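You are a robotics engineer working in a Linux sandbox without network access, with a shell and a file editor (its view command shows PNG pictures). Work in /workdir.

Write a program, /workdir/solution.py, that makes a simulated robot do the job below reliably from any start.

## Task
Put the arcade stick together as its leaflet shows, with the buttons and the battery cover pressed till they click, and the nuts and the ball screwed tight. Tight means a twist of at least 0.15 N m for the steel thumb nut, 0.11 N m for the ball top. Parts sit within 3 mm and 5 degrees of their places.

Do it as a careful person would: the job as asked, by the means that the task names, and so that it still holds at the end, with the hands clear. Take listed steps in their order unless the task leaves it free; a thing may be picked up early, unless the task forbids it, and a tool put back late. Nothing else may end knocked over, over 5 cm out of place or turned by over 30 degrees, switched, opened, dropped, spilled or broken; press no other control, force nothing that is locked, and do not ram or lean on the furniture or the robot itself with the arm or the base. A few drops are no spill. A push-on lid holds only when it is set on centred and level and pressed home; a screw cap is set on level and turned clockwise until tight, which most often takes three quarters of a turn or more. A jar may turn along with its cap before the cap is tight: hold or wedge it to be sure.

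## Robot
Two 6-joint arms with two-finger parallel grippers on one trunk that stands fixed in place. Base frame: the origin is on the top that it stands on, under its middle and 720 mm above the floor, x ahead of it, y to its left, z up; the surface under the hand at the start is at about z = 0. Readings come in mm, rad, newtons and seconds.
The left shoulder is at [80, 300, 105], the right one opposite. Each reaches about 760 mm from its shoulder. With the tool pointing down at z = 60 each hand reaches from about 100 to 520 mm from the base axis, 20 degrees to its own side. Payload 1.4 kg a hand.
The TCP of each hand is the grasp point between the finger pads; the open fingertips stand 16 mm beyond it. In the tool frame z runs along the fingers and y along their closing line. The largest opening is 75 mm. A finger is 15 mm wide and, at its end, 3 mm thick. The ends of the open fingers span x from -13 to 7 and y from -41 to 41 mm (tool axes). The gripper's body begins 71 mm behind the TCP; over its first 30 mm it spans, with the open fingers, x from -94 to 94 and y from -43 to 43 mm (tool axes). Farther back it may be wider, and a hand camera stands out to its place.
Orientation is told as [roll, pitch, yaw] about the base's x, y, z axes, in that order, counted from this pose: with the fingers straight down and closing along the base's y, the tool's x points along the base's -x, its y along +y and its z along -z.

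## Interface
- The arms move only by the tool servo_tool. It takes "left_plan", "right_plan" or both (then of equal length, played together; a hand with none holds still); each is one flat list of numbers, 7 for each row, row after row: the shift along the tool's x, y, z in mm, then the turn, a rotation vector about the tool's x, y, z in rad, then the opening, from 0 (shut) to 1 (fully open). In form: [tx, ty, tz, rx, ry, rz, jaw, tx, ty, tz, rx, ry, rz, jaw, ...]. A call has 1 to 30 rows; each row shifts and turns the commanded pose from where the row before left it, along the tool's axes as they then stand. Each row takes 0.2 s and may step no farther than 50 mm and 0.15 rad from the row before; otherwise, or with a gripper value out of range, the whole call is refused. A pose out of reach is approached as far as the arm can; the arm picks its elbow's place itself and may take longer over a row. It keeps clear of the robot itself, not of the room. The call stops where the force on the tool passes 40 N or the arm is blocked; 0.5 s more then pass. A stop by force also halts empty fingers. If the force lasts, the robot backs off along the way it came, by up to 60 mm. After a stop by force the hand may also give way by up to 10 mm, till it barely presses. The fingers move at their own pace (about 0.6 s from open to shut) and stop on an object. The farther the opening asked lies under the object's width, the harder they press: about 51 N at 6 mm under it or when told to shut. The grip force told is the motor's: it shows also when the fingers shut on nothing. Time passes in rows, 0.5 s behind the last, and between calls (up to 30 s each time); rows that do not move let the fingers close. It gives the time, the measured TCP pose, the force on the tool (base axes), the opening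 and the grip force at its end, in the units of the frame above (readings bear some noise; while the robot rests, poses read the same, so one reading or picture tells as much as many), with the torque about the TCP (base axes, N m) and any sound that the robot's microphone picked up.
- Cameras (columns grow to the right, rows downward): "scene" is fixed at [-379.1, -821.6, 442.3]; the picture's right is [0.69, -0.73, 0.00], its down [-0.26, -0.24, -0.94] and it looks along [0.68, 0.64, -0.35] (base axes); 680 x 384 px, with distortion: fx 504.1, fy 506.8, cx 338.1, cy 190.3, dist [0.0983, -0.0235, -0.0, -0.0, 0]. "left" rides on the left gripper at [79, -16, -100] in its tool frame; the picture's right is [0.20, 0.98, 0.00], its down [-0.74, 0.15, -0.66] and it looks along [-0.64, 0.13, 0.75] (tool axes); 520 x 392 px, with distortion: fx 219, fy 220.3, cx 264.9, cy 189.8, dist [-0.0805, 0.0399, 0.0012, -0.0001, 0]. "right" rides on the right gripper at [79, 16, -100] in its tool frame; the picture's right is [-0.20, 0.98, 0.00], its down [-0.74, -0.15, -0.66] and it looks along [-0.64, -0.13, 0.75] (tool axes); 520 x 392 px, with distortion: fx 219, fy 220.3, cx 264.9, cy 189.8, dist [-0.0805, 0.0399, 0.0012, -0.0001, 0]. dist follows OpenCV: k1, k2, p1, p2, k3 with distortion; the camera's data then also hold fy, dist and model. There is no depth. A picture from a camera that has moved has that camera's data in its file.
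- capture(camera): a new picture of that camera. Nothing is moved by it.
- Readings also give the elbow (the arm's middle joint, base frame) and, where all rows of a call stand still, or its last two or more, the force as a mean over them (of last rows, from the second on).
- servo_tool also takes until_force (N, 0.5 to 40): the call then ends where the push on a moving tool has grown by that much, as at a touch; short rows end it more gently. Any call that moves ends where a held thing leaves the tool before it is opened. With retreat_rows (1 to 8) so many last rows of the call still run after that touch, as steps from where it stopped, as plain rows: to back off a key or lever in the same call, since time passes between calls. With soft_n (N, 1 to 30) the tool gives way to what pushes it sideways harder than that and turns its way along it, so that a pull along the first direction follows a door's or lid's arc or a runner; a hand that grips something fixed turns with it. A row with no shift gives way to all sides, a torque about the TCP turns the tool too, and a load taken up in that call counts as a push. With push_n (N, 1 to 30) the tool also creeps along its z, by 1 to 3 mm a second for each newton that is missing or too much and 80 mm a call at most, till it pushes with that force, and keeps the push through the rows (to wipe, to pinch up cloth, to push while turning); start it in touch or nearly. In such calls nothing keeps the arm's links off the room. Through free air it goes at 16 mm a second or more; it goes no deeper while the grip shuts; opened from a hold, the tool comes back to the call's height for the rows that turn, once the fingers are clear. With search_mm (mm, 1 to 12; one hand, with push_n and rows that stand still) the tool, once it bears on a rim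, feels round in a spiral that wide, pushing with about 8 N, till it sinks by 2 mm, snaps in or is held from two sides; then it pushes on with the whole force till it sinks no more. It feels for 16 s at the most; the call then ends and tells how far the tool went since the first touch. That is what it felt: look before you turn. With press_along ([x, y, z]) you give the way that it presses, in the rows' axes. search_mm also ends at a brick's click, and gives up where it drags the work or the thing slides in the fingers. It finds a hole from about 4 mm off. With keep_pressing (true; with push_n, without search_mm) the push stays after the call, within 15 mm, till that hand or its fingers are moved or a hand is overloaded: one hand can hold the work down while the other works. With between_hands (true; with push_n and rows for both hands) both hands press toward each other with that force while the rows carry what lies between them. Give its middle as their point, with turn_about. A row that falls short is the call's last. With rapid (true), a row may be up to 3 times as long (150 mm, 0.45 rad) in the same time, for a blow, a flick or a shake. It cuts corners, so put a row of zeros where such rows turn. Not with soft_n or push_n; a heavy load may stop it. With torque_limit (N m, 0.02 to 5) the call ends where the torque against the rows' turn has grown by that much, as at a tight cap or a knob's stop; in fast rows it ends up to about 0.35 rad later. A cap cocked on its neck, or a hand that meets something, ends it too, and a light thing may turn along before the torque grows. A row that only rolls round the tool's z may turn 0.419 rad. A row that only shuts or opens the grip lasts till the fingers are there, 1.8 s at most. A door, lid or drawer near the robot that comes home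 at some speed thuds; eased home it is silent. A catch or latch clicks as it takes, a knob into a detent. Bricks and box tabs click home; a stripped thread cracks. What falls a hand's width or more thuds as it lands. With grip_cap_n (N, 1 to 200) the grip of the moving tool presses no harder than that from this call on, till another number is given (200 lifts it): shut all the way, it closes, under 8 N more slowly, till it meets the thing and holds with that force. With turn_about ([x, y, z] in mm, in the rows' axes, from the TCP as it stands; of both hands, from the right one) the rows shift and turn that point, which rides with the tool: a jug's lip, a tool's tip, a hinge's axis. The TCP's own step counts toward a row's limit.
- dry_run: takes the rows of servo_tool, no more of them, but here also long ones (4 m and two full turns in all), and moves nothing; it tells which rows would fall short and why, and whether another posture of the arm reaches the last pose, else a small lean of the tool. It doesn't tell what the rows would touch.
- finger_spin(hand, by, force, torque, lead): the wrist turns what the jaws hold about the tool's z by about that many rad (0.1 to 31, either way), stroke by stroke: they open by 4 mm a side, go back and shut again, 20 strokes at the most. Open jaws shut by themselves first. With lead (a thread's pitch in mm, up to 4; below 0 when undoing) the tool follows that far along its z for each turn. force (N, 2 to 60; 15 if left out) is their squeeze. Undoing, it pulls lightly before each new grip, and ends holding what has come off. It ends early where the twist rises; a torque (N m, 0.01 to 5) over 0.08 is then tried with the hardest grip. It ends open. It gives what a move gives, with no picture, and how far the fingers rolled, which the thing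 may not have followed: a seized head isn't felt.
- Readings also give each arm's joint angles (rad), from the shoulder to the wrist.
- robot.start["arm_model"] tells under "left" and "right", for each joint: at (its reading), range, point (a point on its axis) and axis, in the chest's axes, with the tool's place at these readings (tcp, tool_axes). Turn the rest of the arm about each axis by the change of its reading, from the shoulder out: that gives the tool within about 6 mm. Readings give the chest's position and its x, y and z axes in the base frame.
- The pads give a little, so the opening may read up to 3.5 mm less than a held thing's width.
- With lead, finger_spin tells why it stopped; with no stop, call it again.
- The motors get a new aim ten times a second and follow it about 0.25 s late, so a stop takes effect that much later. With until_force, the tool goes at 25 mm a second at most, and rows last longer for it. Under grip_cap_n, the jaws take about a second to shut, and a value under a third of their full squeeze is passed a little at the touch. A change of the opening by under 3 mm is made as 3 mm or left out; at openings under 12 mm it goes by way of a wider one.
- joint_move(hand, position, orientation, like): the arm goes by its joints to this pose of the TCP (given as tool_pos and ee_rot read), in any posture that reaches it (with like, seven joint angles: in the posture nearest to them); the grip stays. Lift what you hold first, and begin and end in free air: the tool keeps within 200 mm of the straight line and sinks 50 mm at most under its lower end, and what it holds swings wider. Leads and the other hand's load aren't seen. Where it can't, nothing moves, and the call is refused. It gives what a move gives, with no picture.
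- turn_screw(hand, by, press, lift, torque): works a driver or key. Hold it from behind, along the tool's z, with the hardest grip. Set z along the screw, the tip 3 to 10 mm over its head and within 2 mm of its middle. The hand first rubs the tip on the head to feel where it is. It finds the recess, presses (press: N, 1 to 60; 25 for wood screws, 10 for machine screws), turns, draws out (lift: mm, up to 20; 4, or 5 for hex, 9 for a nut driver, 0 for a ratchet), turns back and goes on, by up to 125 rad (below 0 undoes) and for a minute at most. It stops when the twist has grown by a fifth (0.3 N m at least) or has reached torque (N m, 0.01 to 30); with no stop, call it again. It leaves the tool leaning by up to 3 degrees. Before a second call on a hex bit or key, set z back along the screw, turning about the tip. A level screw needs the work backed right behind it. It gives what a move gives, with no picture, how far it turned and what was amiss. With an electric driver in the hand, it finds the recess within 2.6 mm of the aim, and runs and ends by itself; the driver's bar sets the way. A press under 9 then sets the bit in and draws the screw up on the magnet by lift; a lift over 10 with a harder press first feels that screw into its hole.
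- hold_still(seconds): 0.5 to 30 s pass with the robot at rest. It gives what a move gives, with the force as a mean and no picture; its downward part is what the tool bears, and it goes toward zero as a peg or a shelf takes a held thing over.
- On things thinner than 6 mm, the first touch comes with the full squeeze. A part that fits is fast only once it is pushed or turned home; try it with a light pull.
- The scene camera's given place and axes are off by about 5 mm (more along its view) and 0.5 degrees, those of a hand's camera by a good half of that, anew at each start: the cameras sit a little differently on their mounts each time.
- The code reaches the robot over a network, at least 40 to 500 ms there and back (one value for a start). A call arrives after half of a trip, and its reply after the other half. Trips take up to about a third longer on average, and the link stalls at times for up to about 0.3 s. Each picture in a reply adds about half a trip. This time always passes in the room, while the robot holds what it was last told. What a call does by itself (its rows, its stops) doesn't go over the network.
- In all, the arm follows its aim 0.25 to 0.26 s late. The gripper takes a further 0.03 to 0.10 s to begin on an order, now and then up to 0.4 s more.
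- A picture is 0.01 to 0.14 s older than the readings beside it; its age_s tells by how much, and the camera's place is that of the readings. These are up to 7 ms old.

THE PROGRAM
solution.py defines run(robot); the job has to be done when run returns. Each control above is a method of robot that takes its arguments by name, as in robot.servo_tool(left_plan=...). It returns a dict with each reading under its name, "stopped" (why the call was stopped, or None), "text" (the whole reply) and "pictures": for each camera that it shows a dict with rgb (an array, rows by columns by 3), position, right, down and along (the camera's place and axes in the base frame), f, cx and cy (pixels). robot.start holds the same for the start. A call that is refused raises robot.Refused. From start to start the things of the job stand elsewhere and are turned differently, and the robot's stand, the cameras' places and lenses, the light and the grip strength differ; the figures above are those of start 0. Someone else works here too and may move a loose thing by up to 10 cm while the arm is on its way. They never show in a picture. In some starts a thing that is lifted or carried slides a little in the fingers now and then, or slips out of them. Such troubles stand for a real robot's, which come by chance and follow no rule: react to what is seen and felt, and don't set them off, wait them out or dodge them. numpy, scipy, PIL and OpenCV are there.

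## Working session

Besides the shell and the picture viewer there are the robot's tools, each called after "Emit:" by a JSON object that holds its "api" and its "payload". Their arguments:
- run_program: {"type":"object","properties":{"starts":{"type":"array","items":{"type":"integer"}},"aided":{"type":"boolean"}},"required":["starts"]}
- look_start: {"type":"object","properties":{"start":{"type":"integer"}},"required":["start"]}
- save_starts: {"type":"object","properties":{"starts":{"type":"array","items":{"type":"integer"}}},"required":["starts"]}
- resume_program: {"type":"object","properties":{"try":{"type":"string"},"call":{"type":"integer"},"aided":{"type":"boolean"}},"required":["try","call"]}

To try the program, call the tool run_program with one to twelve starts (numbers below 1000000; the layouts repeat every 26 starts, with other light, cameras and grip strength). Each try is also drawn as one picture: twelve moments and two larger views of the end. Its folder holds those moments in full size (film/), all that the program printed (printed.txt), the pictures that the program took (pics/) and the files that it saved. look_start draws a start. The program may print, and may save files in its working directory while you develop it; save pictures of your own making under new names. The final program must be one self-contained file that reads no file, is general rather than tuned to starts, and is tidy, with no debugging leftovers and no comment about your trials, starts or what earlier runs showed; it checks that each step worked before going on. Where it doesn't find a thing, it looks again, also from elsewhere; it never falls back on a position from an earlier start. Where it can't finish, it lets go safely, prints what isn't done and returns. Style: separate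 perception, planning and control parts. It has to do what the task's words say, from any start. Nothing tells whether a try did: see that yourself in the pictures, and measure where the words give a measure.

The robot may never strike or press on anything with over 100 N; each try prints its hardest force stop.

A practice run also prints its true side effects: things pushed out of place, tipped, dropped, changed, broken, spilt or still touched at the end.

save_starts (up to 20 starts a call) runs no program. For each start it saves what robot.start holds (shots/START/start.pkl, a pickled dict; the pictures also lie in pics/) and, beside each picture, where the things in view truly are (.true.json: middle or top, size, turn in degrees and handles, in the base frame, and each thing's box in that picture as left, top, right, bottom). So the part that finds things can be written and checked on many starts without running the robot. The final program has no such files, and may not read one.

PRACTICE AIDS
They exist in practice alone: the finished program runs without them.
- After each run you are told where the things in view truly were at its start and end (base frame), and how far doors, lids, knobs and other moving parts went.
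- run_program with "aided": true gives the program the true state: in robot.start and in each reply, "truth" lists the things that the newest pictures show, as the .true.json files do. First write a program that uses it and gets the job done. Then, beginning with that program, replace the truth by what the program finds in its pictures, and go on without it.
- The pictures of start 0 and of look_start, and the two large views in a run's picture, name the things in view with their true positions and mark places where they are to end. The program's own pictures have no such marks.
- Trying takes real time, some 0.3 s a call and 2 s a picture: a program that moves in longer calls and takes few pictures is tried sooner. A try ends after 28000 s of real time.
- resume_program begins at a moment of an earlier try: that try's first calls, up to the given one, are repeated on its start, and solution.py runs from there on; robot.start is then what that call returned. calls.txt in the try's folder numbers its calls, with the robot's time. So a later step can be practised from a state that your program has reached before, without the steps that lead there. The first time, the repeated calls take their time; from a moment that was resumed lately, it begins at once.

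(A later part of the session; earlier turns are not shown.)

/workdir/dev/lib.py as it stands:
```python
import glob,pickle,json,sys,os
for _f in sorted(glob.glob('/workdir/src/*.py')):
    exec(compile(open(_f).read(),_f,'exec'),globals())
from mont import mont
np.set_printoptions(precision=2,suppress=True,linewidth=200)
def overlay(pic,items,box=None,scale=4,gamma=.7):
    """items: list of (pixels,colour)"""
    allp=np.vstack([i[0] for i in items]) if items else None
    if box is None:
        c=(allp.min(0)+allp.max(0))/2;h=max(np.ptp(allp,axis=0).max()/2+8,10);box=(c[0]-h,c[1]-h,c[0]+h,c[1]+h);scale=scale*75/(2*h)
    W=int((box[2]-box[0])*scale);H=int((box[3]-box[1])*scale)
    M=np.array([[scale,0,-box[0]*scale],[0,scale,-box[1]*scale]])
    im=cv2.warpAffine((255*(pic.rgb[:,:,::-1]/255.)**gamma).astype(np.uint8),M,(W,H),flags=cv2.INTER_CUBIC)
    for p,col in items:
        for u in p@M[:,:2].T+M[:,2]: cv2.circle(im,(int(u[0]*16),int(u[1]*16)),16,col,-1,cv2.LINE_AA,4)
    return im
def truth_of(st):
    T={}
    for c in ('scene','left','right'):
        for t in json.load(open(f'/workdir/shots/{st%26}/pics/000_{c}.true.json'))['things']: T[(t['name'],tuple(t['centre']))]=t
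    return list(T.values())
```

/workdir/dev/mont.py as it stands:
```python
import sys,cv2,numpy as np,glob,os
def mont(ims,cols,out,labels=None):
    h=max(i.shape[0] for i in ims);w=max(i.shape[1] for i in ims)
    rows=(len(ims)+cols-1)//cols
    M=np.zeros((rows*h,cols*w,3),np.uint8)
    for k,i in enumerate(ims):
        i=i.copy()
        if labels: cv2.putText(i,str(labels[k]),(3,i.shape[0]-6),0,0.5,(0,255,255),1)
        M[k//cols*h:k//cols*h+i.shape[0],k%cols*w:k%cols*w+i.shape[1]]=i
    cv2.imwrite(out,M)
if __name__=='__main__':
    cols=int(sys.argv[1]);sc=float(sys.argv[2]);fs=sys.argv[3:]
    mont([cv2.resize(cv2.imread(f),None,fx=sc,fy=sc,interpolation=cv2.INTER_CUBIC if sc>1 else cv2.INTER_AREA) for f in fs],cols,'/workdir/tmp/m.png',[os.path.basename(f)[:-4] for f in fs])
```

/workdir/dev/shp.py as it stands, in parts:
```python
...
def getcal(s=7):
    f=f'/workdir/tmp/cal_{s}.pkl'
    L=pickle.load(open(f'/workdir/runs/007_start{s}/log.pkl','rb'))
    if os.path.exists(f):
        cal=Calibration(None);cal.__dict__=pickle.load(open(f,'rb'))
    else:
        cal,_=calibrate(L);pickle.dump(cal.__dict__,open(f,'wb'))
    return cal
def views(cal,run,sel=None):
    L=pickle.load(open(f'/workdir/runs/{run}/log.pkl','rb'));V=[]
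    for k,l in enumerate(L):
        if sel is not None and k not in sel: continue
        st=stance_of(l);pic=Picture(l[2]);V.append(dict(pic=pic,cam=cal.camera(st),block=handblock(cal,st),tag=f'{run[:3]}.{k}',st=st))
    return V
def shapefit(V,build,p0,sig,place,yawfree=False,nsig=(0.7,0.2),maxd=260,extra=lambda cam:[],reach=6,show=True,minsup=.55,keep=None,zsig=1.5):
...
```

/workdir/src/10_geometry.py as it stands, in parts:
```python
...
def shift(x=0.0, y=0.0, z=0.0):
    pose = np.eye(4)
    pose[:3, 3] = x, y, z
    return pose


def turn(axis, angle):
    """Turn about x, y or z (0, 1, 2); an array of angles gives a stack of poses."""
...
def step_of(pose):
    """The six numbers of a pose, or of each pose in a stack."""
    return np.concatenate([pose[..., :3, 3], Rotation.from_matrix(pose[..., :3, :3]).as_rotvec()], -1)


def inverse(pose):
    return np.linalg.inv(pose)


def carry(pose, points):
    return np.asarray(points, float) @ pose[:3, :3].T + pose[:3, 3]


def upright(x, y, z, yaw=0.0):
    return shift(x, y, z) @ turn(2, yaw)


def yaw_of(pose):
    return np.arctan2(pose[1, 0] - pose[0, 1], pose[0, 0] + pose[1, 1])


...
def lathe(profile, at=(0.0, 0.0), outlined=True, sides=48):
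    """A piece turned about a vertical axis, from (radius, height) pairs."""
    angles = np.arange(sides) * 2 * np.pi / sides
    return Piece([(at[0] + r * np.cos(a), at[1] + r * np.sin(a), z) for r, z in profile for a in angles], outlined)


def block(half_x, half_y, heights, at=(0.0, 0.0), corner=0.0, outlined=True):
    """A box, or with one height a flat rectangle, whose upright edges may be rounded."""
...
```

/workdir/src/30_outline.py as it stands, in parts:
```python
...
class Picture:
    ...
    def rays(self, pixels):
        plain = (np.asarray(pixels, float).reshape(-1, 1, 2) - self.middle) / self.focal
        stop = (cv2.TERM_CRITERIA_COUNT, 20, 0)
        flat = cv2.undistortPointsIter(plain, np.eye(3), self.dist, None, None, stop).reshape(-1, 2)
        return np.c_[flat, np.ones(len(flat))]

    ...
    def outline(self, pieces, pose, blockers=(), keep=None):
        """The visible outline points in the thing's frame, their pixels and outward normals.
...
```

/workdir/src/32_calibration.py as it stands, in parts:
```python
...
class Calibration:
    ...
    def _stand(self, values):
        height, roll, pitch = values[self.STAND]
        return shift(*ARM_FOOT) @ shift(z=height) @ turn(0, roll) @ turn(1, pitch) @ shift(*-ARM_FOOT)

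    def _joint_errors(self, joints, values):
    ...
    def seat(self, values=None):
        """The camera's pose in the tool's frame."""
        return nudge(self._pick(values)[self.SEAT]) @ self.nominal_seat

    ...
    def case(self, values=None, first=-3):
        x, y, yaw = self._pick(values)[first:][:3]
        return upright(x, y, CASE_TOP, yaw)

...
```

```bash
cd /workdir/dev && cat > t2.py <<'E'
from shp import *
TR={0:(242,-205,-84),7:(296,-213,-95),8:(345,-192,-89),13:(335,-155,-90)}
from scipy.optimize import least_squares
def frames(q,g):
    q = np.moveaxis(np.asarray(q), -1, 0)
    sh = shift(*ARM_FOOT) @ turn(2, q[0]) @ shift(SHOULDER_OUT+g[0],g[6]) @ turn(1, q[1])
    el = sh @ shift(z=UPPER_ARM+g[1]) @ turn(1, q[2] - np.pi / 2)
    pi = el @ shift(FOREARM[0]+g[2], 0, FOREARM[1]) @ turn(1, q[3] - np.pi / 2)
    wr = pi @ shift(g[3],g[7],-WRIST_DROP+g[4])
    return wr @ turn(0, np.pi / 2 - q[4]) @ shift(g[5],g[8]) @ turn(2, -q[5]) @ FINGERS_DOWN @ shift(*WRIST_TO_TCP)
for s in TR:
    cal=getcal(s);j,d,b,w,_=(np.array(c) for c in zip(*cal.views));print('==',s)
    for name,fix,wide,gs in (('free',0,0,[]),('fix',1,0,[]),('fixwide',1,1,[]),('fixwide nostand',1,2,[]),('fix g0',1,0,[0,6]),('fix g3',1,0,[3,7]),('fix g5',1,0,[5,8]),('fix all',1,0,range(9))):
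        mean=np.r_[cal.mean,np.zeros(9)];dev=np.r_[cal.deviation,np.full(9,1e-3)]
        for g in gs: dev[27+g]=20
        if fix: mean[24:27]=TR[s][0],TR[s][1],TR[s][2]*DEG;dev[24:27]=.3,.3,.3*DEG
        if wide: dev[:3]=4*DEG;dev[6:9]=1*DEG
        if wide==2: dev[22:24]=1e-4
        def mis(v):
            T=cal._stand(v)@frames(j+cal._joint_errors(j,v)+d*v[cal.PLAY],v[27:])
            seen=inverse(T@cal.seat(v))@cal.case(v[:27])
            return (w@step_of(b@seen)[...,None]).ravel()
        r=least_squares(lambda u:np.r_[mis(mean+u*dev),u],np.zeros(36),loss='soft_l1',f_scale=3)
        v=mean+r.x*dev
        print('%-16s chi2 %.0f prior %.0f'%(name,(mis(v)**2).sum(),(r.x**2).sum()),'off',v[:6]/DEG,'sag',v[6:9]/DEG,'seat',v[15:18],'stand',v[21].round(1),v[22:24]/DEG,'g',v[27:][list(gs)].round(1))
E
python3 t2.py
```

```text
== 0
free             chi2 126 prior 9 off [-0.   -0.63  0.45  0.72 -0.06 -2.32] sag [0.87 0.12 0.97] seat [ 0.51  0.97 -1.9 ] stand -4.3 [ 0.09 -0.86] g []
fix              chi2 135 prior 301 off [ 0.24 -0.47  0.3   0.72 -0.06 -2.32] sag [0.76 0.2  1.03] seat [ 0.46  0.99 -1.37] stand -3.9 [ 0.1  -0.89] g []
fixwide          chi2 133 prior 306 off [ 0.26 -0.55  0.36  0.68 -0.06 -2.32] sag [0.84 0.19 1.14] seat [ 0.46  1.   -1.37] stand -3.8 [ 0.1  -0.88] g []
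fixwide nostand  chi2 228 prior 352 off [ 0.31 -1.2   0.48  0.76 -0.02 -2.27] sag [ 0.85 -0.02  1.12] seat [ 0.78  1.   -1.84] stand -3.5 [-0. -0.] g []
fix g0           chi2 135 prior 297 off [ 0.25 -0.52  0.32  0.74 -0.07 -2.31] sag [0.8  0.19 1.04] seat [ 0.45  0.99 -1.34] stand -4.0 [ 0.09 -0.89] g [ 0.2 -0.1]
fix g3           chi2 132 prior 290 off [ 0.25 -0.7   0.34  0.8  -0.07 -2.31] sag [0.86 0.25 1.01] seat [ 0.46  0.96 -1.28] stand -4.1 [ 0.08 -0.88] g [ 0.9 -0.1]
fix g5           chi2 131 prior 294 off [ 0.27 -0.7   0.35  0.8  -0.1  -2.29] sag [0.86 0.25 1.  ] seat [ 0.47  0.98 -1.3 ] stand -4.1 [ 0.06 -0.89] g [ 0.9 -0.3]
fix all          chi2 128 prior 298 off [ 0.28 -0.52  0.21  0.85 -0.11 -2.3 ] sag [0.67 0.27 0.95] seat [ 0.46  0.96 -1.39] stand -4.2 [ 0.05 -0.89] g [-0.8 -0.6  0.7  0.3  0.4  0.3  0.   0.  -0.3]
== 7
free             chi2 179 prior 13 off [ 0.   -0.33 -0.1   4.35  3.66 -0.19] sag [0.39 0.01 1.12] seat [-0.61  0.13 -1.42] stand -8.8 [-0.06 -0.63] g []
fix              chi2 190 prior 3302 off [ 1.81 -0.1  -0.32  4.35  3.65 -0.15] sag [0.26 0.1  1.2 ] seat [-0.64  0.15 -0.75] stand -8.3 [-0.05 -0.66] g []
fixwide          chi2 189 prior 3299 off [ 1.85 -0.05 -0.13  4.3   3.65 -0.14] sag [ 0.19 -0.06  1.49] seat [-0.62  0.13 -0.61] stand -8.0 [-0.05 -0.66] g []
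fixwide nostand  chi2 255 prior 3422 off [ 1.9  -0.51 -0.24  4.39  3.71 -0.13] sag [ 0.15 -0.01  1.33] seat [-0.43  0.21 -0.99] stand -7.9 [-0. -0.] g []
fix g0           chi2 188 prior 3288 off [ 1.74 -0.16 -0.27  4.35  3.7  -0.2 ] sag [0.3  0.11 1.21] seat [-0.62  0.11 -0.66] stand -8.2 [-0.02 -0.66] g [0.2 0.5]
fix g3           chi2 187 prior 3283 off [ 1.74 -0.33 -0.23  4.37  3.7  -0.2 ] sag [0.36 0.18 1.16] seat [-0.6   0.1  -0.63] stand -8.3 [-0.03 -0.66] g [0.8 0.5]
fix g5           chi2 190 prior 3280 off [ 1.81 -0.33 -0.23  4.38  3.66 -0.15] sag [0.36 0.17 1.18] seat [-0.62  0.14 -0.67] stand -8.4 [-0.05 -0.66] g [0.8 0. ]
fix all          chi2 184 prior 3281 off [ 1.76 -0.35 -0.21  4.38  3.66 -0.19] sag [0.37 0.15 1.11] seat [-0.61  0.12 -0.58] stand -8.5 [-0.06 -0.67] g [-0.2  0.4  0.6  0.3 -0.1  0.3  0.4  0.4 -0.5]
== 8
free             chi2 127 prior 14 off [-0.01 -0.2   0.6  -0.56 -1.14 -1.59] sag [ 0.52 -0.02  0.5 ] seat [-0.38  0.55 -5.74] stand -2.7 [-0.13 -0.88] g []
fix              chi2 128 prior 14 off [-0.34 -0.18  0.59 -0.57 -1.14 -1.59] sag [ 0.51 -0.01  0.5 ] seat [-0.39  0.55 -5.69] stand -2.6 [-0.14 -0.88] g []
fixwide          chi2 124 prior 11 off [-0.34 -0.19  0.77 -0.56 -1.14 -1.59] sag [ 0.51 -0.19  0.35] seat [-0.41  0.51 -5.99] stand -2.9 [-0.13 -0.87] g []
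fixwide nostand  chi2 265 prior 21 off [-0.29 -0.82  0.68 -0.38 -1.03 -1.59] sag [ 0.53 -0.28 -0.1 ] seat [-0.05  0.8  -6.55] stand -3.0 [-0.01 -0.  ] g []
fix g0           chi2 127 prior 14 off [-0.33 -0.    0.48 -0.59 -1.15 -1.58] sag [0.42 0.02 0.47] seat [-0.39  0.56 -5.74] stand -2.6 [-0.14 -0.88] g [-0.6 -0.1]
fix g3           chi2 127 prior 14 off [-0.33 -0.22  0.6  -0.56 -1.15 -1.58] sag [ 0.53 -0.01  0.49] seat [-0.38  0.56 -5.69] stand -2.7 [-0.14 -0.88] g [ 0.1 -0.1]
fix g5           chi2 127 prior 14 off [-0.33 -0.22  0.61 -0.56 -1.16 -1.58] sag [ 0.53 -0.    0.49] seat [-0.38  0.56 -5.69] stand -2.7 [-0.15 -0.88] g [ 0.1 -0.1]
fix all          chi2 121 prior 11 off [-0.31 -0.07  0.33 -0.48 -1.13 -1.57] sag [0.42 0.15 0.78] seat [-0.41  0.47 -6.11] stand -1.7 [-0.14 -0.9 ] g [-1.7 -0.2  0.7  0.2 -1.7  0.2 -0.  -0.  -0. ]
== 13
free             chi2 123 prior 10 off [ 0.02 -0.54  0.16 -0.9   0.6   2.45] sag [0.45 0.03 0.61] seat [-3.82 -2.47 -2.41] stand -3.2 [-0.04 -0.44] g []
fix              chi2 129 prior 125 off [ 0.1  -0.81  0.34 -0.86  0.61  2.45] sag [ 0.56 -0.08  0.49] seat [-3.81 -2.51 -3.13] stand -3.9 [-0.06 -0.38] g []
fixwide          chi2 131 prior 103 off [ 0.11 -0.9   0.65 -0.89  0.61  2.44] sag [ 0.59 -0.34  0.42] seat [-3.85 -2.54 -3.53] stand -4.1 [-0.07 -0.35] g []
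fixwide nostand  chi2 167 prior 87 off [ 0.14 -1.2   0.73 -0.84  0.65  2.42] sag [ 0.65 -0.47  0.36] seat [-3.66 -2.42 -3.91] stand -4.2 [-0. -0.] g []
fix g0           chi2 130 prior 115 off [ 0.16 -0.71  0.27 -0.88  0.57  2.49] sag [ 0.5  -0.05  0.44] seat [-3.82 -2.47 -3.24] stand -4.0 [-0.09 -0.39] g [-0.5 -0.5]
fix g3           chi2 126 prior 124 off [ 0.15 -0.91  0.37 -0.84  0.57  2.5 ] sag [ 0.6  -0.06  0.47] seat [-3.79 -2.47 -3.15] stand -4.1 [-0.09 -0.39] g [ 0.2 -0.5]
fix g5           chi2 127 prior 122 off [ 0.15 -0.9   0.37 -0.83  0.53  2.5 ] sag [ 0.6  -0.06  0.45] seat [-3.79 -2.44 -3.14] stand -4.2 [-0.11 -0.41] g [ 0.3 -0.7]
fix all          chi2 126 prior 86 off [ 0.23 -0.87  0.07 -0.75  0.53  2.51] sag [0.54 0.16 0.84] seat [-3.83 -2.41 -4.02] stand -3.1 [-0.11 -0.42] g [-1.7 -0.6  0.   0.6 -2.2  0.6 -0.1 -0.1 -0.7]
```

```bash
cd /workdir/dev && cat > t3.py <<'E'
from shp import *
cal=getcal(7)
V=views(cal,'006_start7',range(13,29))+views(cal,'008_start7',range(5,11))+views(cal,'007_start7',range(0,56,3))
M=cal.case()@inverse(upright(296,-213,46,-95*DEG))
T={}
for t in truth_of(7): T.setdefault(t['name'],[]).append(np.r_[carry(M,t['centre'])[:2],0,t['yaw']*DEG+yaw_of(M)])
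ex=lambda cam:[(CASE_BODY,inverse(cam)@cal.case(),2)]
ims=[]
def do(name,build,p0,sig,k=0,**kw):
    print('---',name,T[name][k]);p,im=shapefit(V,build,p0,sig,T[name][k],extra=ex,reach=10,**kw);ims.extend((im+[np.zeros((300,300,3),np.uint8)]*5)[:5])
do('shaft sleeve',lambda p:[lathe([(p[0],0),(p[0],p[1])]),lathe([(p[2],p[1])])],[9,33,5],[1,1,1])
do('dust washer',lambda p:[lathe([(p[0],0),(p[0],p[1])]),lathe([(p[2],p[1]),(p[2],p[3])]),lathe([(p[4],p[3])])],[20.5,3,13,11,9.5],[1,1,1,.3,1])
for k in (0,1): do('steel thumb nut',lambda p:[lathe([(p[0],0),(p[0],p[1])]),lathe([(p[0],p[1])]),lathe([(p[2],p[1])])],[11.5,9,3],[1,.5,1],k,minsup=.4)
do('battery pack',lambda p:[block(p[0],p[1],(0,p[2]))],[27,15,33],[1,1,1],yawfree=True)
do('battery cover',lambda p:[block(p[0],p[1],(0,p[2]),corner=p[3])],[31,19,14,3],[1,1,1,1],yawfree=True)
mont(ims,5,'/workdir/tmp/m.png')
E
python3 t3.py
```

```text
--- shaft sleeve [410.24 -10.5    0.    -1.61]
views [('006.14', np.float64(0.68)), ('006.15', np.float64(0.86)), ('006.16', np.float64(0.65)), ('006.17', np.float64(0.93)), ('006.19', np.float64(0.89))]
p [ 8.5  32.35  4.87] 
sd [0.05 0.17 0.08] place [409.67 -10.39   1.08] -92.21580809822086 med 0.16
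--- dust washer [205.8  -29.17   0.    -1.66]
views [('006.20', np.float64(0.89)), ('006.21', np.float64(0.76)), ('008.10', np.float64(0.83))]
p [20.87  3.21 13.68 10.77  9.61] 
sd [0.14 0.22 0.12 0.16 0.08] place [205.79 -28.29  -0.02] -95.21581160291151 med 0.12
--- steel thumb nut [278.54  52.31   0.    -1.57]
views [('006.18', np.float64(0.93)), ('006.19', np.float64(0.88)), ('006.20', np.float64(0.95)), ('006.21', np.float64(0.9)), ('008.10', np.float64(1.0))]
p [11.66  8.87  2.63] 
sd [0.08 0.16 0.09] place [278.74  53.16   0.66] -90.21581348857997 med 0.13
--- steel thumb nut [467.35  -5.71   0.    -1.16]
views [('006.14', np.float64(0.94)), ('006.15', np.float64(0.92)), ('006.16', np.float64(0.91)), ('006.17', np.float64(0.79)), ('008.6', np.float64(0.97)), ('008.7', np.float64(0.9)), ('008.8', np.float64(0.88)), ('008.9', np.float64(0.94))]
p [11.4   8.92  3.05] 
sd [0.06 0.07 0.08] place [467.38  -5.64   1.08] -66.21581301416747 med 0.14
--- battery pack [ 175.62 -508.63    0.     -1.12]
views [('006.23', np.float64(0.77)), ('006.24', np.float64(0.98))]
p [27.21 15.07 31.22] 
sd [0.26 0.15 0.36] place [ 176.48 -510.32   -0.86] -64.44331501048877 med 0.1
--- battery cover [ 244.24 -433.07    0.     -1.61]
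views [('006.22', np.float64(0.67)), ('006.23', np.float64(0.77)), ('006.24', np.float64(0.88)), ('006.25', np.float64(0.85)), ('007.12', np.float64(0.74)), ('007.42', np.float64(0.9)), ('007.51', np.float64(0.7))]
p [30.21 18.72 11.22  2.86] 
sd [0.15 0.12 0.44 0.25] place [ 243.75 -432.43    3.88] -91.99940614373159 med 0.15
```

View /workdir/tmp/m.png

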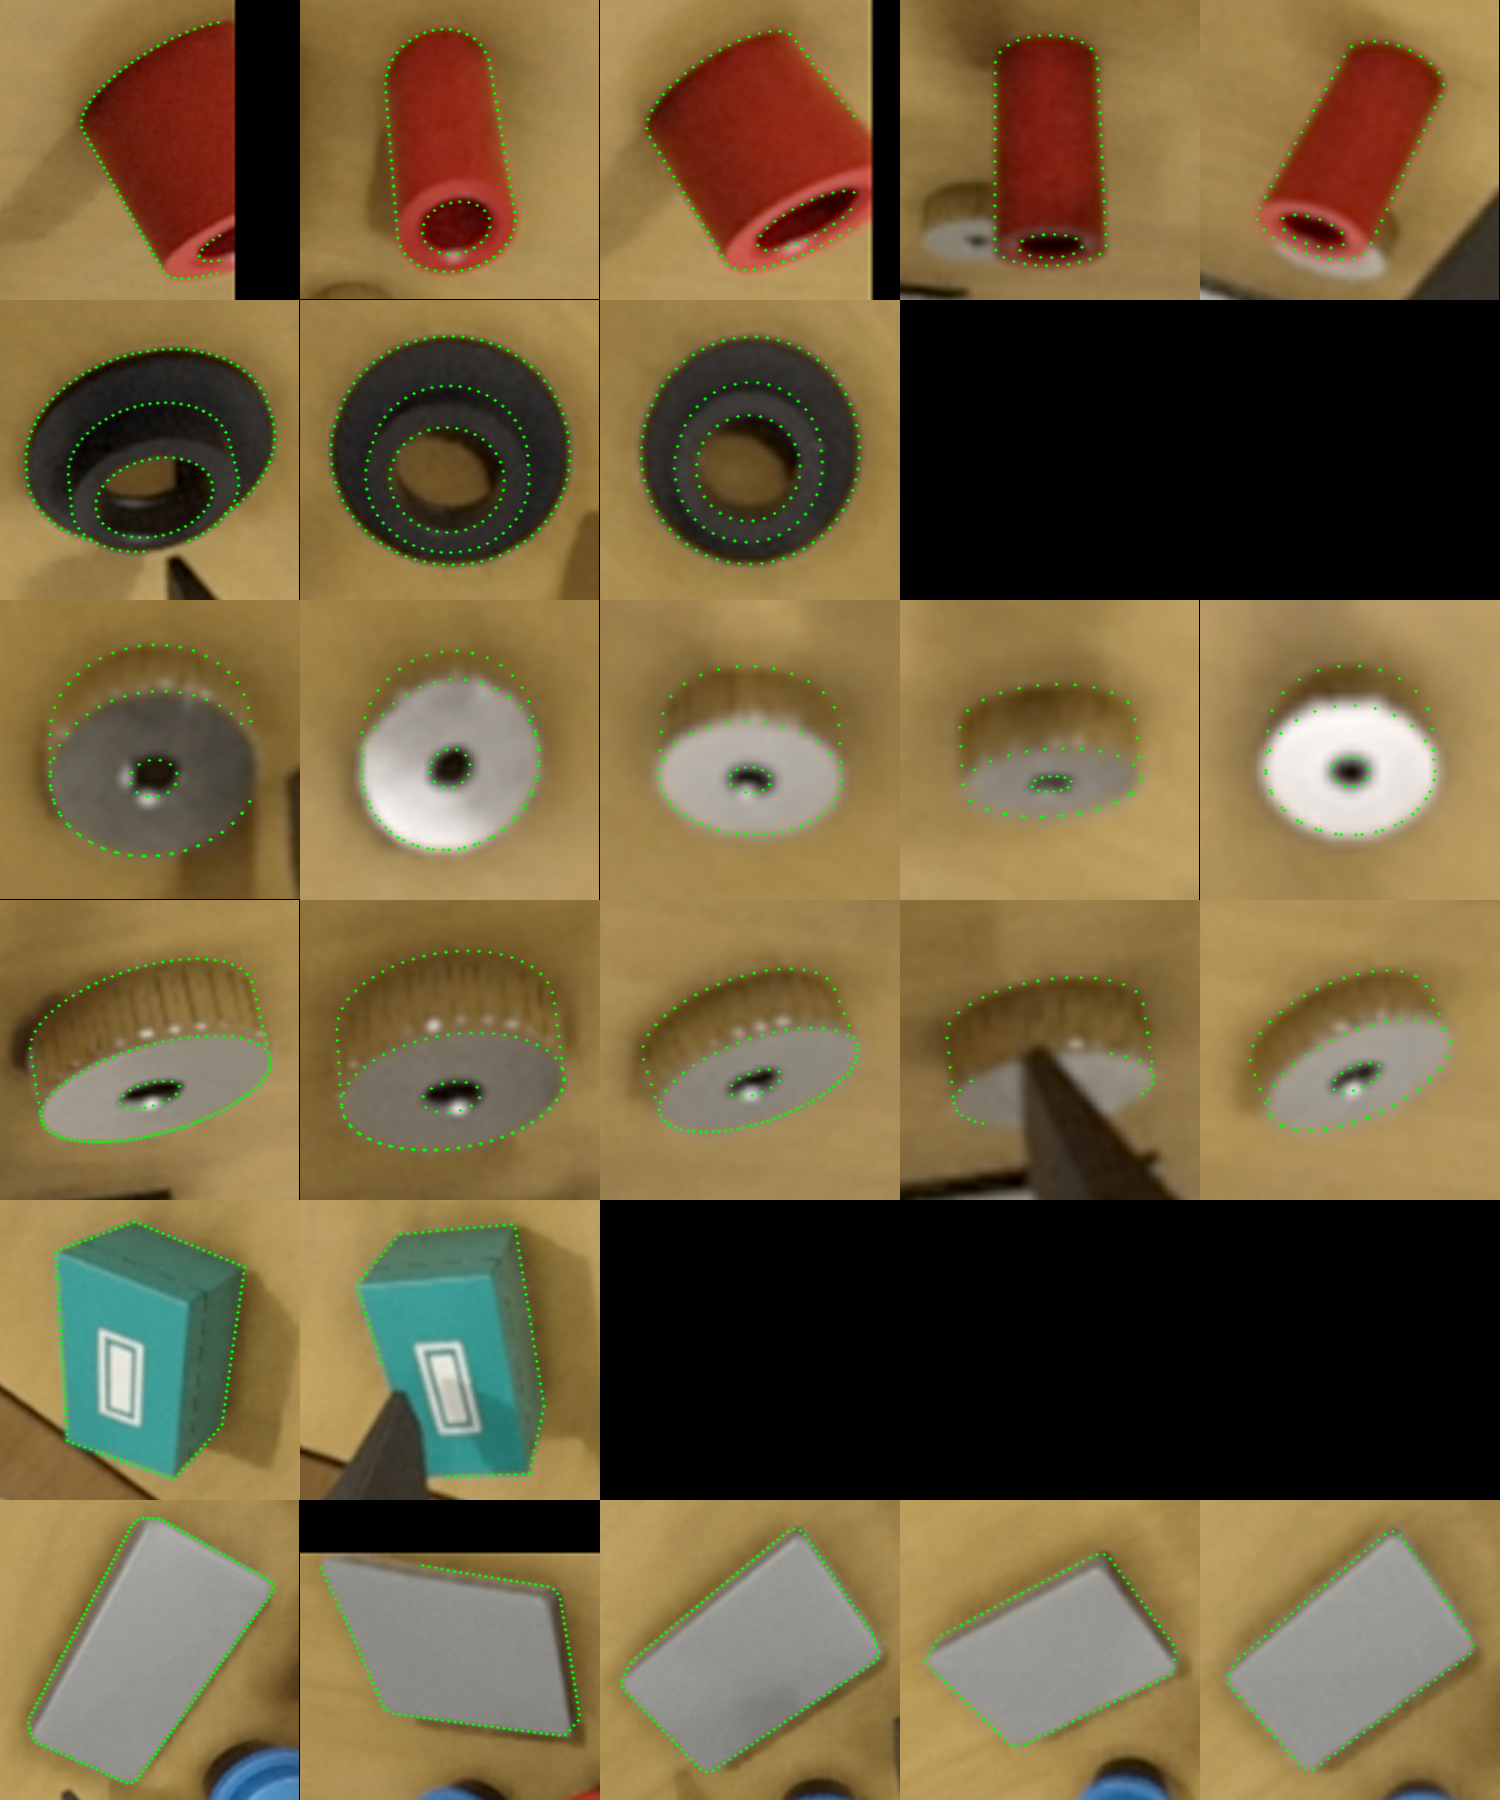

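```bash
cd /workdir/dev && cat > t4.py <<'E'
from shp import *
cal=getcal(7)
V=views(cal,'006_start7',range(13,29))+views(cal,'008_start7',range(5,11))+views(cal,'007_start7',range(0,56,2))
V2=views(cal,'008_start7',range(13,17))
M=cal.case()@inverse(upright(296,-213,46,-95*DEG))
T={}
for t in truth_of(7): T.setdefault(t['name'],[]).append(np.r_[carry(M,t['centre'])[:2],0,t['yaw']*DEG+yaw_of(M)])
ex=lambda cam:[(CASE_BODY,inverse(cam)@cal.case(),2)]
ims=[]
def do(name,build,p0,sig,k=0,V=V,ex=ex,**kw):
    print('---',name,T[name][k]);p,im=shapefit(V,build,p0,sig,T[name][k],extra=ex,reach=10,**kw);ims.extend((im+[np.zeros((300,300,3),np.uint8)]*5)[:5])
but=lambda p:[lathe([(p[0],0),(p[0],p[1])]),lathe([(p[2],p[1]),(p[2],p[3])]),lathe([(p[4],p[3]),(p[4],p[5]-1),(p[4]-1,p[5])])]
do('blue arcade button',but,[14,18,17,21,12.5,28.5],[1,2,.5,2,1,.5],V=V+V2,minsup=.4)
do('white arcade button',but,[11,18,14,21,9.5,28.5],[1,2,.5,2,1,.5],1,V=V+V2,minsup=.4)
T['joystick unit'][0][3]+=0
joy=lambda p:[block(p[0],p[0],(0,p[1])),block(p[2],p[3],(p[1],p[4])),block(p[2],p[3],(p[4],)),lathe([(p[5],p[4]),(p[5],p[6])]),lathe([(p[7],p[6]),(p[7],p[8])]),lathe([(p[9],p[4])],(0,p[10])),lathe([(p[9],p[4])],(0,-p[10]))]
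do('joystick unit',joy,[22,24,26,58,29,4.5,66,3,76,3.6,44],[1,4,1,1,4,1,3,1,1,1,3],yawfree=True,minsup=.2)
T['ball']=[np.r_[0,0,0,0.]]
v=V[2];r=v['pic'].rays([[282,146]])@v['cam'][:3,:3].T;T['ball'][0][:2]=(v['cam'][:3,3]+r[0]*(15-v['cam'][2,3])/r[0,2])[:2]
do('ball',lambda p:[lathe([(p[0]*np.cos(a),p[1]+p[0]*np.sin(a)) for a in np.linspace(-1.05,1.5,14)],sides=32)],[17,15],[1,1])
c=cal.case();T['case']=[np.r_[c[:3,3],yaw_of(c)]]
do('case',lambda p:[lathe([(p[0],0),(p[0],p[1])],p[2:4],sides=24),lathe([(p[0],0),(p[0],p[1])],p[4:6],sides=24)],[3,19,-88,-50,-88,34],[1,1,3,3,3,3],ex=lambda c:[],minsup=.3,maxd=400,nsig=(.3,.1),zsig=.01)
do('case',lambda p:[block(p[0],p[1],(-p[2],0))],[134.7,87.8,45],[1,1,3],ex=lambda c:[],minsup=.3,maxd=500,zsig=.01)
mont(ims,5,'/workdir/tmp/m.png')
E
python3 t4.py | cut -c1-250 | sed 's/np.float64//g'
```

```text
--- blue arcade button [ 301.86 -451.3     0.     -1.3 ]
views [('006.23', (0.62)), ('006.24', (0.58)), ('006.25', (0.58)), ('007.0', (0.58)), ('007.4', (0.61)), ('008.14', (0.57)), ('008.15', (0.49)), ('008.16', (0.76))]
p [13.34 16.01 16.8  19.64 12.89 28.36] 
sd [0.09 0.24 0.06 0.24 0.06 0.24] place [ 301.88 -451.14   -0.82] -74.21582155135886 med 0.21
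--- white arcade button [ 337.94 -542.09    0.     -1.75]
views [('006.25', (0.62)), ('008.14', (0.63)), ('008.15', (0.71))]
p [11.05 17.57 13.67 21.23  9.84 29.48] 
sd [0.12 0.18 0.14 0.21 0.11 0.25] place [ 337.49 -541.92   -0.85] -100.21581618087346 med 0.24
--- joystick unit [ 451.82 -219.43    0.      0.33]
views [('006.13', (0.71)), ('006.14', (0.68)), ('006.15', (0.65)), ('006.17', (0.72)), ('006.26', (0.71)), ('008.6', (0.87)), ('008.8', (0.61)), ('008.9', (0.56))]
p [22.17 22.66 26.17 58.37 28.25  4.43 64.22  2.77 74.19  3.33 44.47] 
sd [0.07 0.21 0.08 0.17 0.21 0.03 0.27 0.06 0.31 0.05 0.14] place [ 452.34 -219.09    1.59] 18.450024377998197 med 0.26
--- ball [478.57 -92.82   0.     0.  ]
views [('006.14', (1.0)), ('006.15', (0.99)), ('006.16', (0.91)), ('006.17', (1.0)), ('008.7', (0.97)), ('008.8', (0.71))]
p [16.77 15.23] 
sd [0.08 0.84] place [477.2  -93.25   0.52] -3.4206417369876816e-06 med 0.21
--- case [ 280.75 -220.8    46.     -1.68]
views [('006.20', (0.38)), ('006.21', (0.49)), ('006.26', (0.41)), ('006.27', (0.31)), ('007.2', (0.42)), ('007.4', (0.56)), ('007.6', (0.4)), ('007.10', (0.43)), ('007.1
p [  2.23  17.88 -88.37 -51.56 -88.47  35.83] 
sd [0.03 0.15 1.95 1.95 1.95 1.95] place [ 280.9  -220.94   46.  ] -96.21581417027808 med 0.47
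--- case [ 280.75 -220.8    46.     -1.68]
views [('006.20', (0.92)), ('006.26', (1.0)), ('006.27', (0.9)), ('007.0', (1.0)), ('007.2', (1.0)), ('007.4', (1.0)), ('007.6', (0.99)), ('007.8', (0.93)), ('007.10', np
p [134.74  87.82  43.6 ] 
sd [0.1  0.07 0.45] place [ 280.67 -220.68   46.  ] -96.21605015953969 med 0.09
```

View /workdir/tmp/m.png

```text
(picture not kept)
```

```bash
cd /workdir
cd dev && cat > t5.py <<'E'
from shp import *
from scipy.spatial import cKDTree
D=[]
for s in (0,7,8,13):
    cal=getcal(s);V=views(cal,f'007_start{s}')
    if s==7: V=V+views(cal,'008_start7',range(5))
    print(s,np.sqrt(np.diag(cal.covariance))[15:21]/[1,1,1,DEG,DEG,DEG],[round(v['st'].width) for v in V][::4])
    D.append((cal,V))
ims=[]
for cal,V in D[1:3]:
  for w in (0,30,75):
    a=np.array([v['pic'].image for v in V if abs(v['st'].width-w)<3]);m=np.percentile(a,60,axis=0)
    class Q: rgb=m
    pic=V[0]['pic'];it=[]
    for side in (-1,1):
        it.append((pic.outline(FINGERS[side],inverse(cal.seat())@shift(y=side*w/2))[1],(0,255,0)))
    ims.append(overlay(Q,it,(100,130,460,330),2,.5))
mont(ims,2,'/workdir/tmp/m.png')
E
python3 t5.py
```

```text
0 [0.1  0.29 0.42 0.04 0.04 0.35] [0, 0, 0, 0, 0, 0, 0, 75, 75, 75, 75, 30, 30, 30]
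7 [0.11 0.28 0.43 0.04 0.04 0.35] [0, 0, 0, 0, 0, 0, 0, 75, 75, 75, 75, 30, 30, 30, 0, 19]
8 [0.13 0.29 0.41 0.05 0.05 0.35] [0, 0, 0, 0, 0, 0, 0, 75, 75, 75, 75, 30, 30, 30]
13 [0.13 0.27 0.41 0.05 0.05 0.35] [0, 0, 0, 0, 0, 0, 0, 75, 75, 75, 75, 30, 30, 30]Traceback (most recent call last):
  File "/workdir/dev/t5.py", line 17, in <module>
    ims.append(overlay(Q,it,(100,130,460,330),2,.5))
               ~~~~~~~^^^^^^^^^^^^^^^^^^^^^^^^^^^^^
  File "/workdir/dev/lib.py", line 13, in overlay
    im=cv2.warpAffine((255*(pic.rgb[:,:,::-1]/255.)**gamma).astype(np.uint8),M,(W,H),flags=cv2.INTER_CUBIC)
cv2.error: OpenCV(4.12.0) /io/opencv/modules/imgproc/src/imgwarp.cpp:2729: error: (-215:Assertion failed) (M0.type() == CV_32F || M0.type() == CV_64F) && M0.rows == 2 && M0.cols == 3 in function 'warpAffine'
```

View /workdir/tmp/m.png

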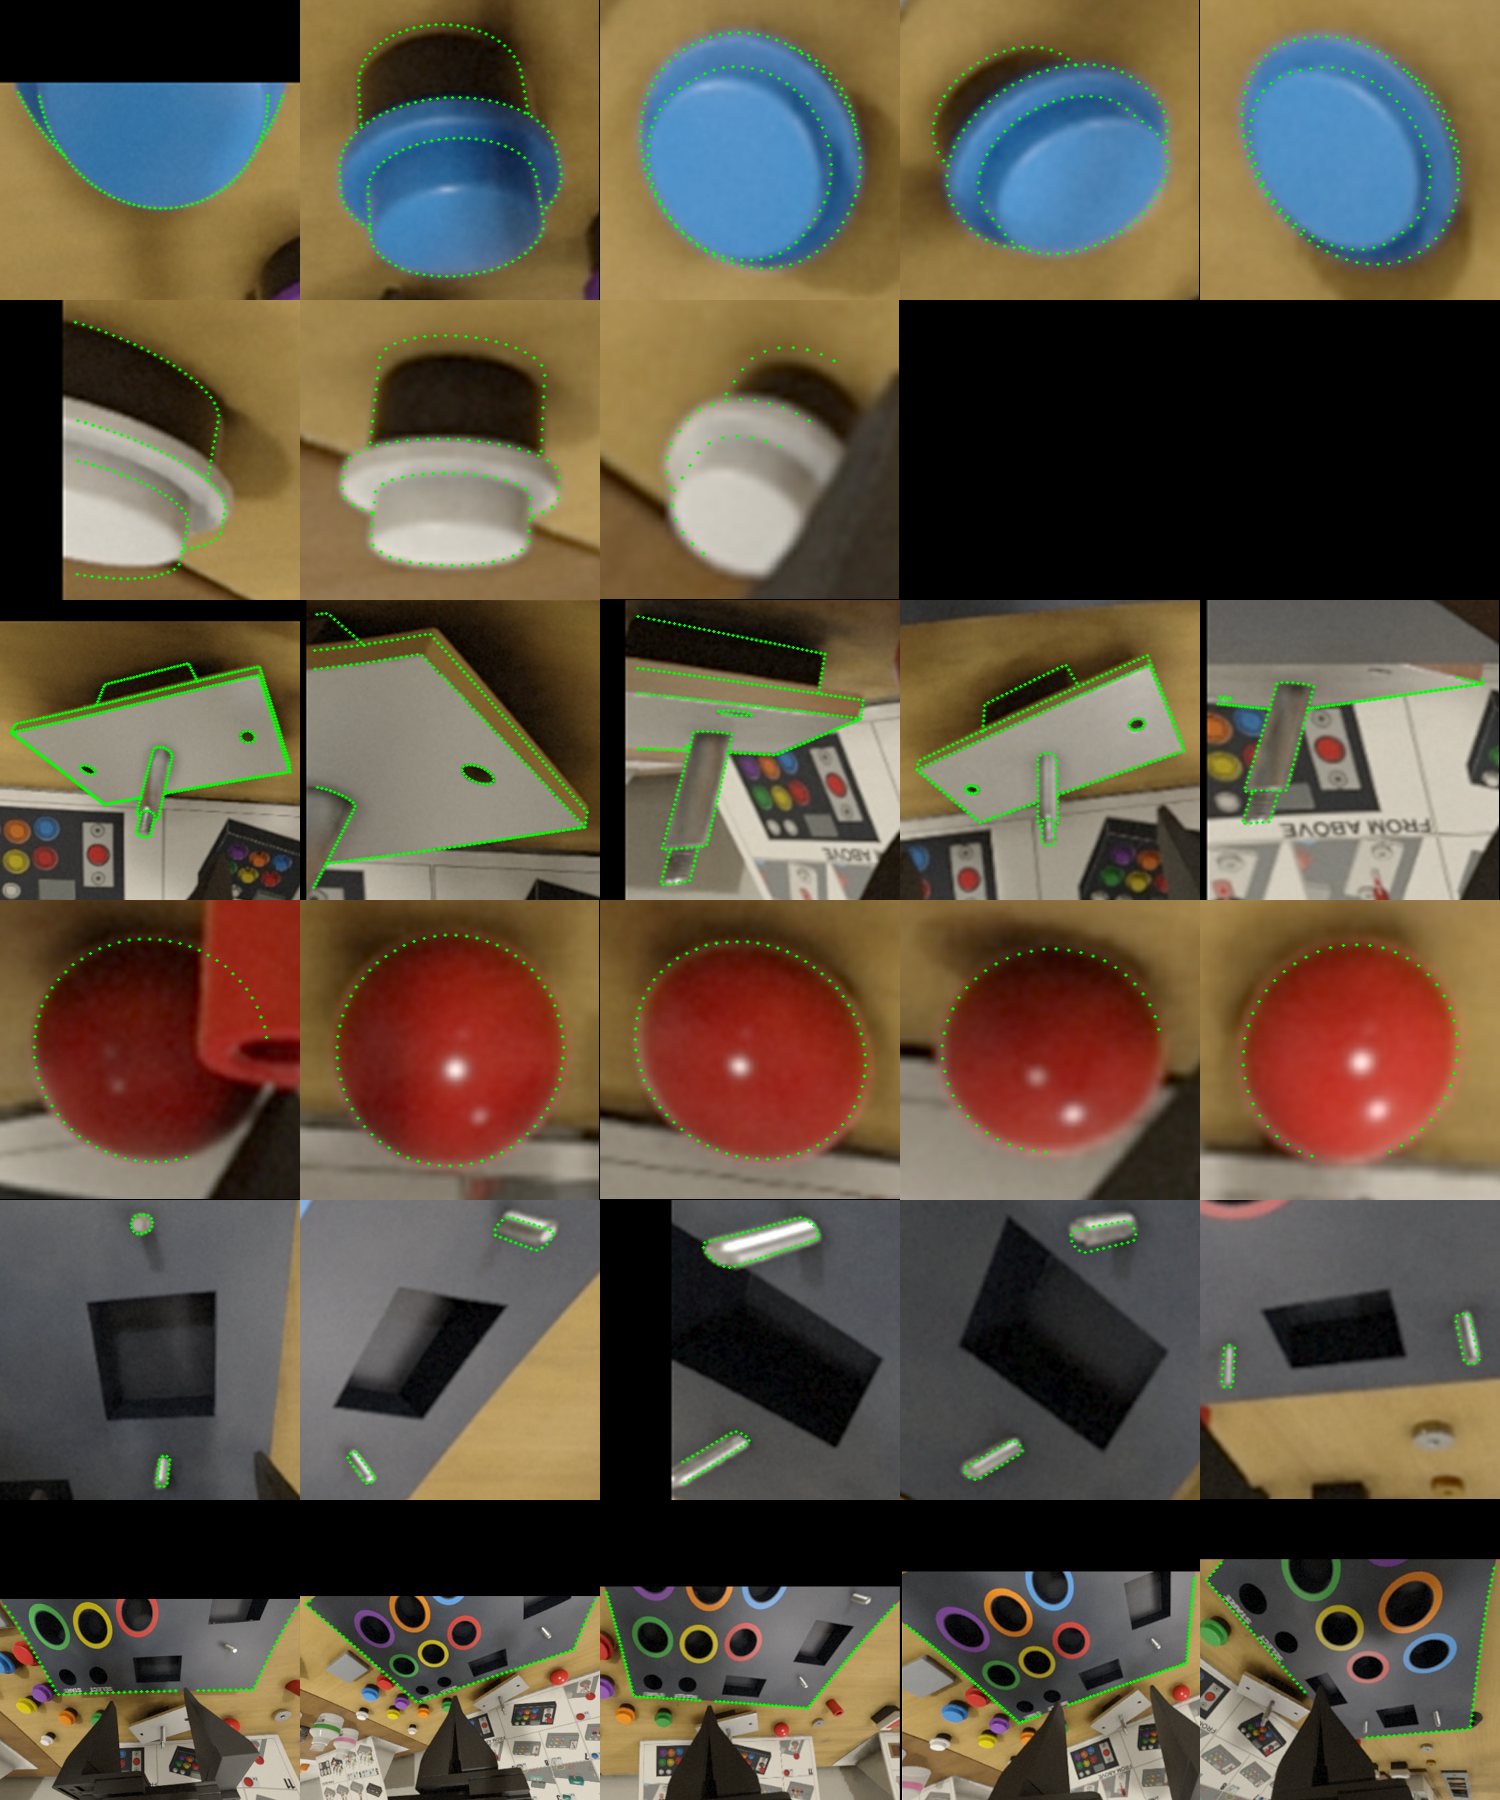

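```bash
cd /workdir/dev && sed -i 's/\[0,scale,-box\[1\]\*scale\]\])/[0,scale,-box[1]*scale]],float)/' lib.py && python3 t5.py >/dev/null && echo ok
```

```text
ok
```

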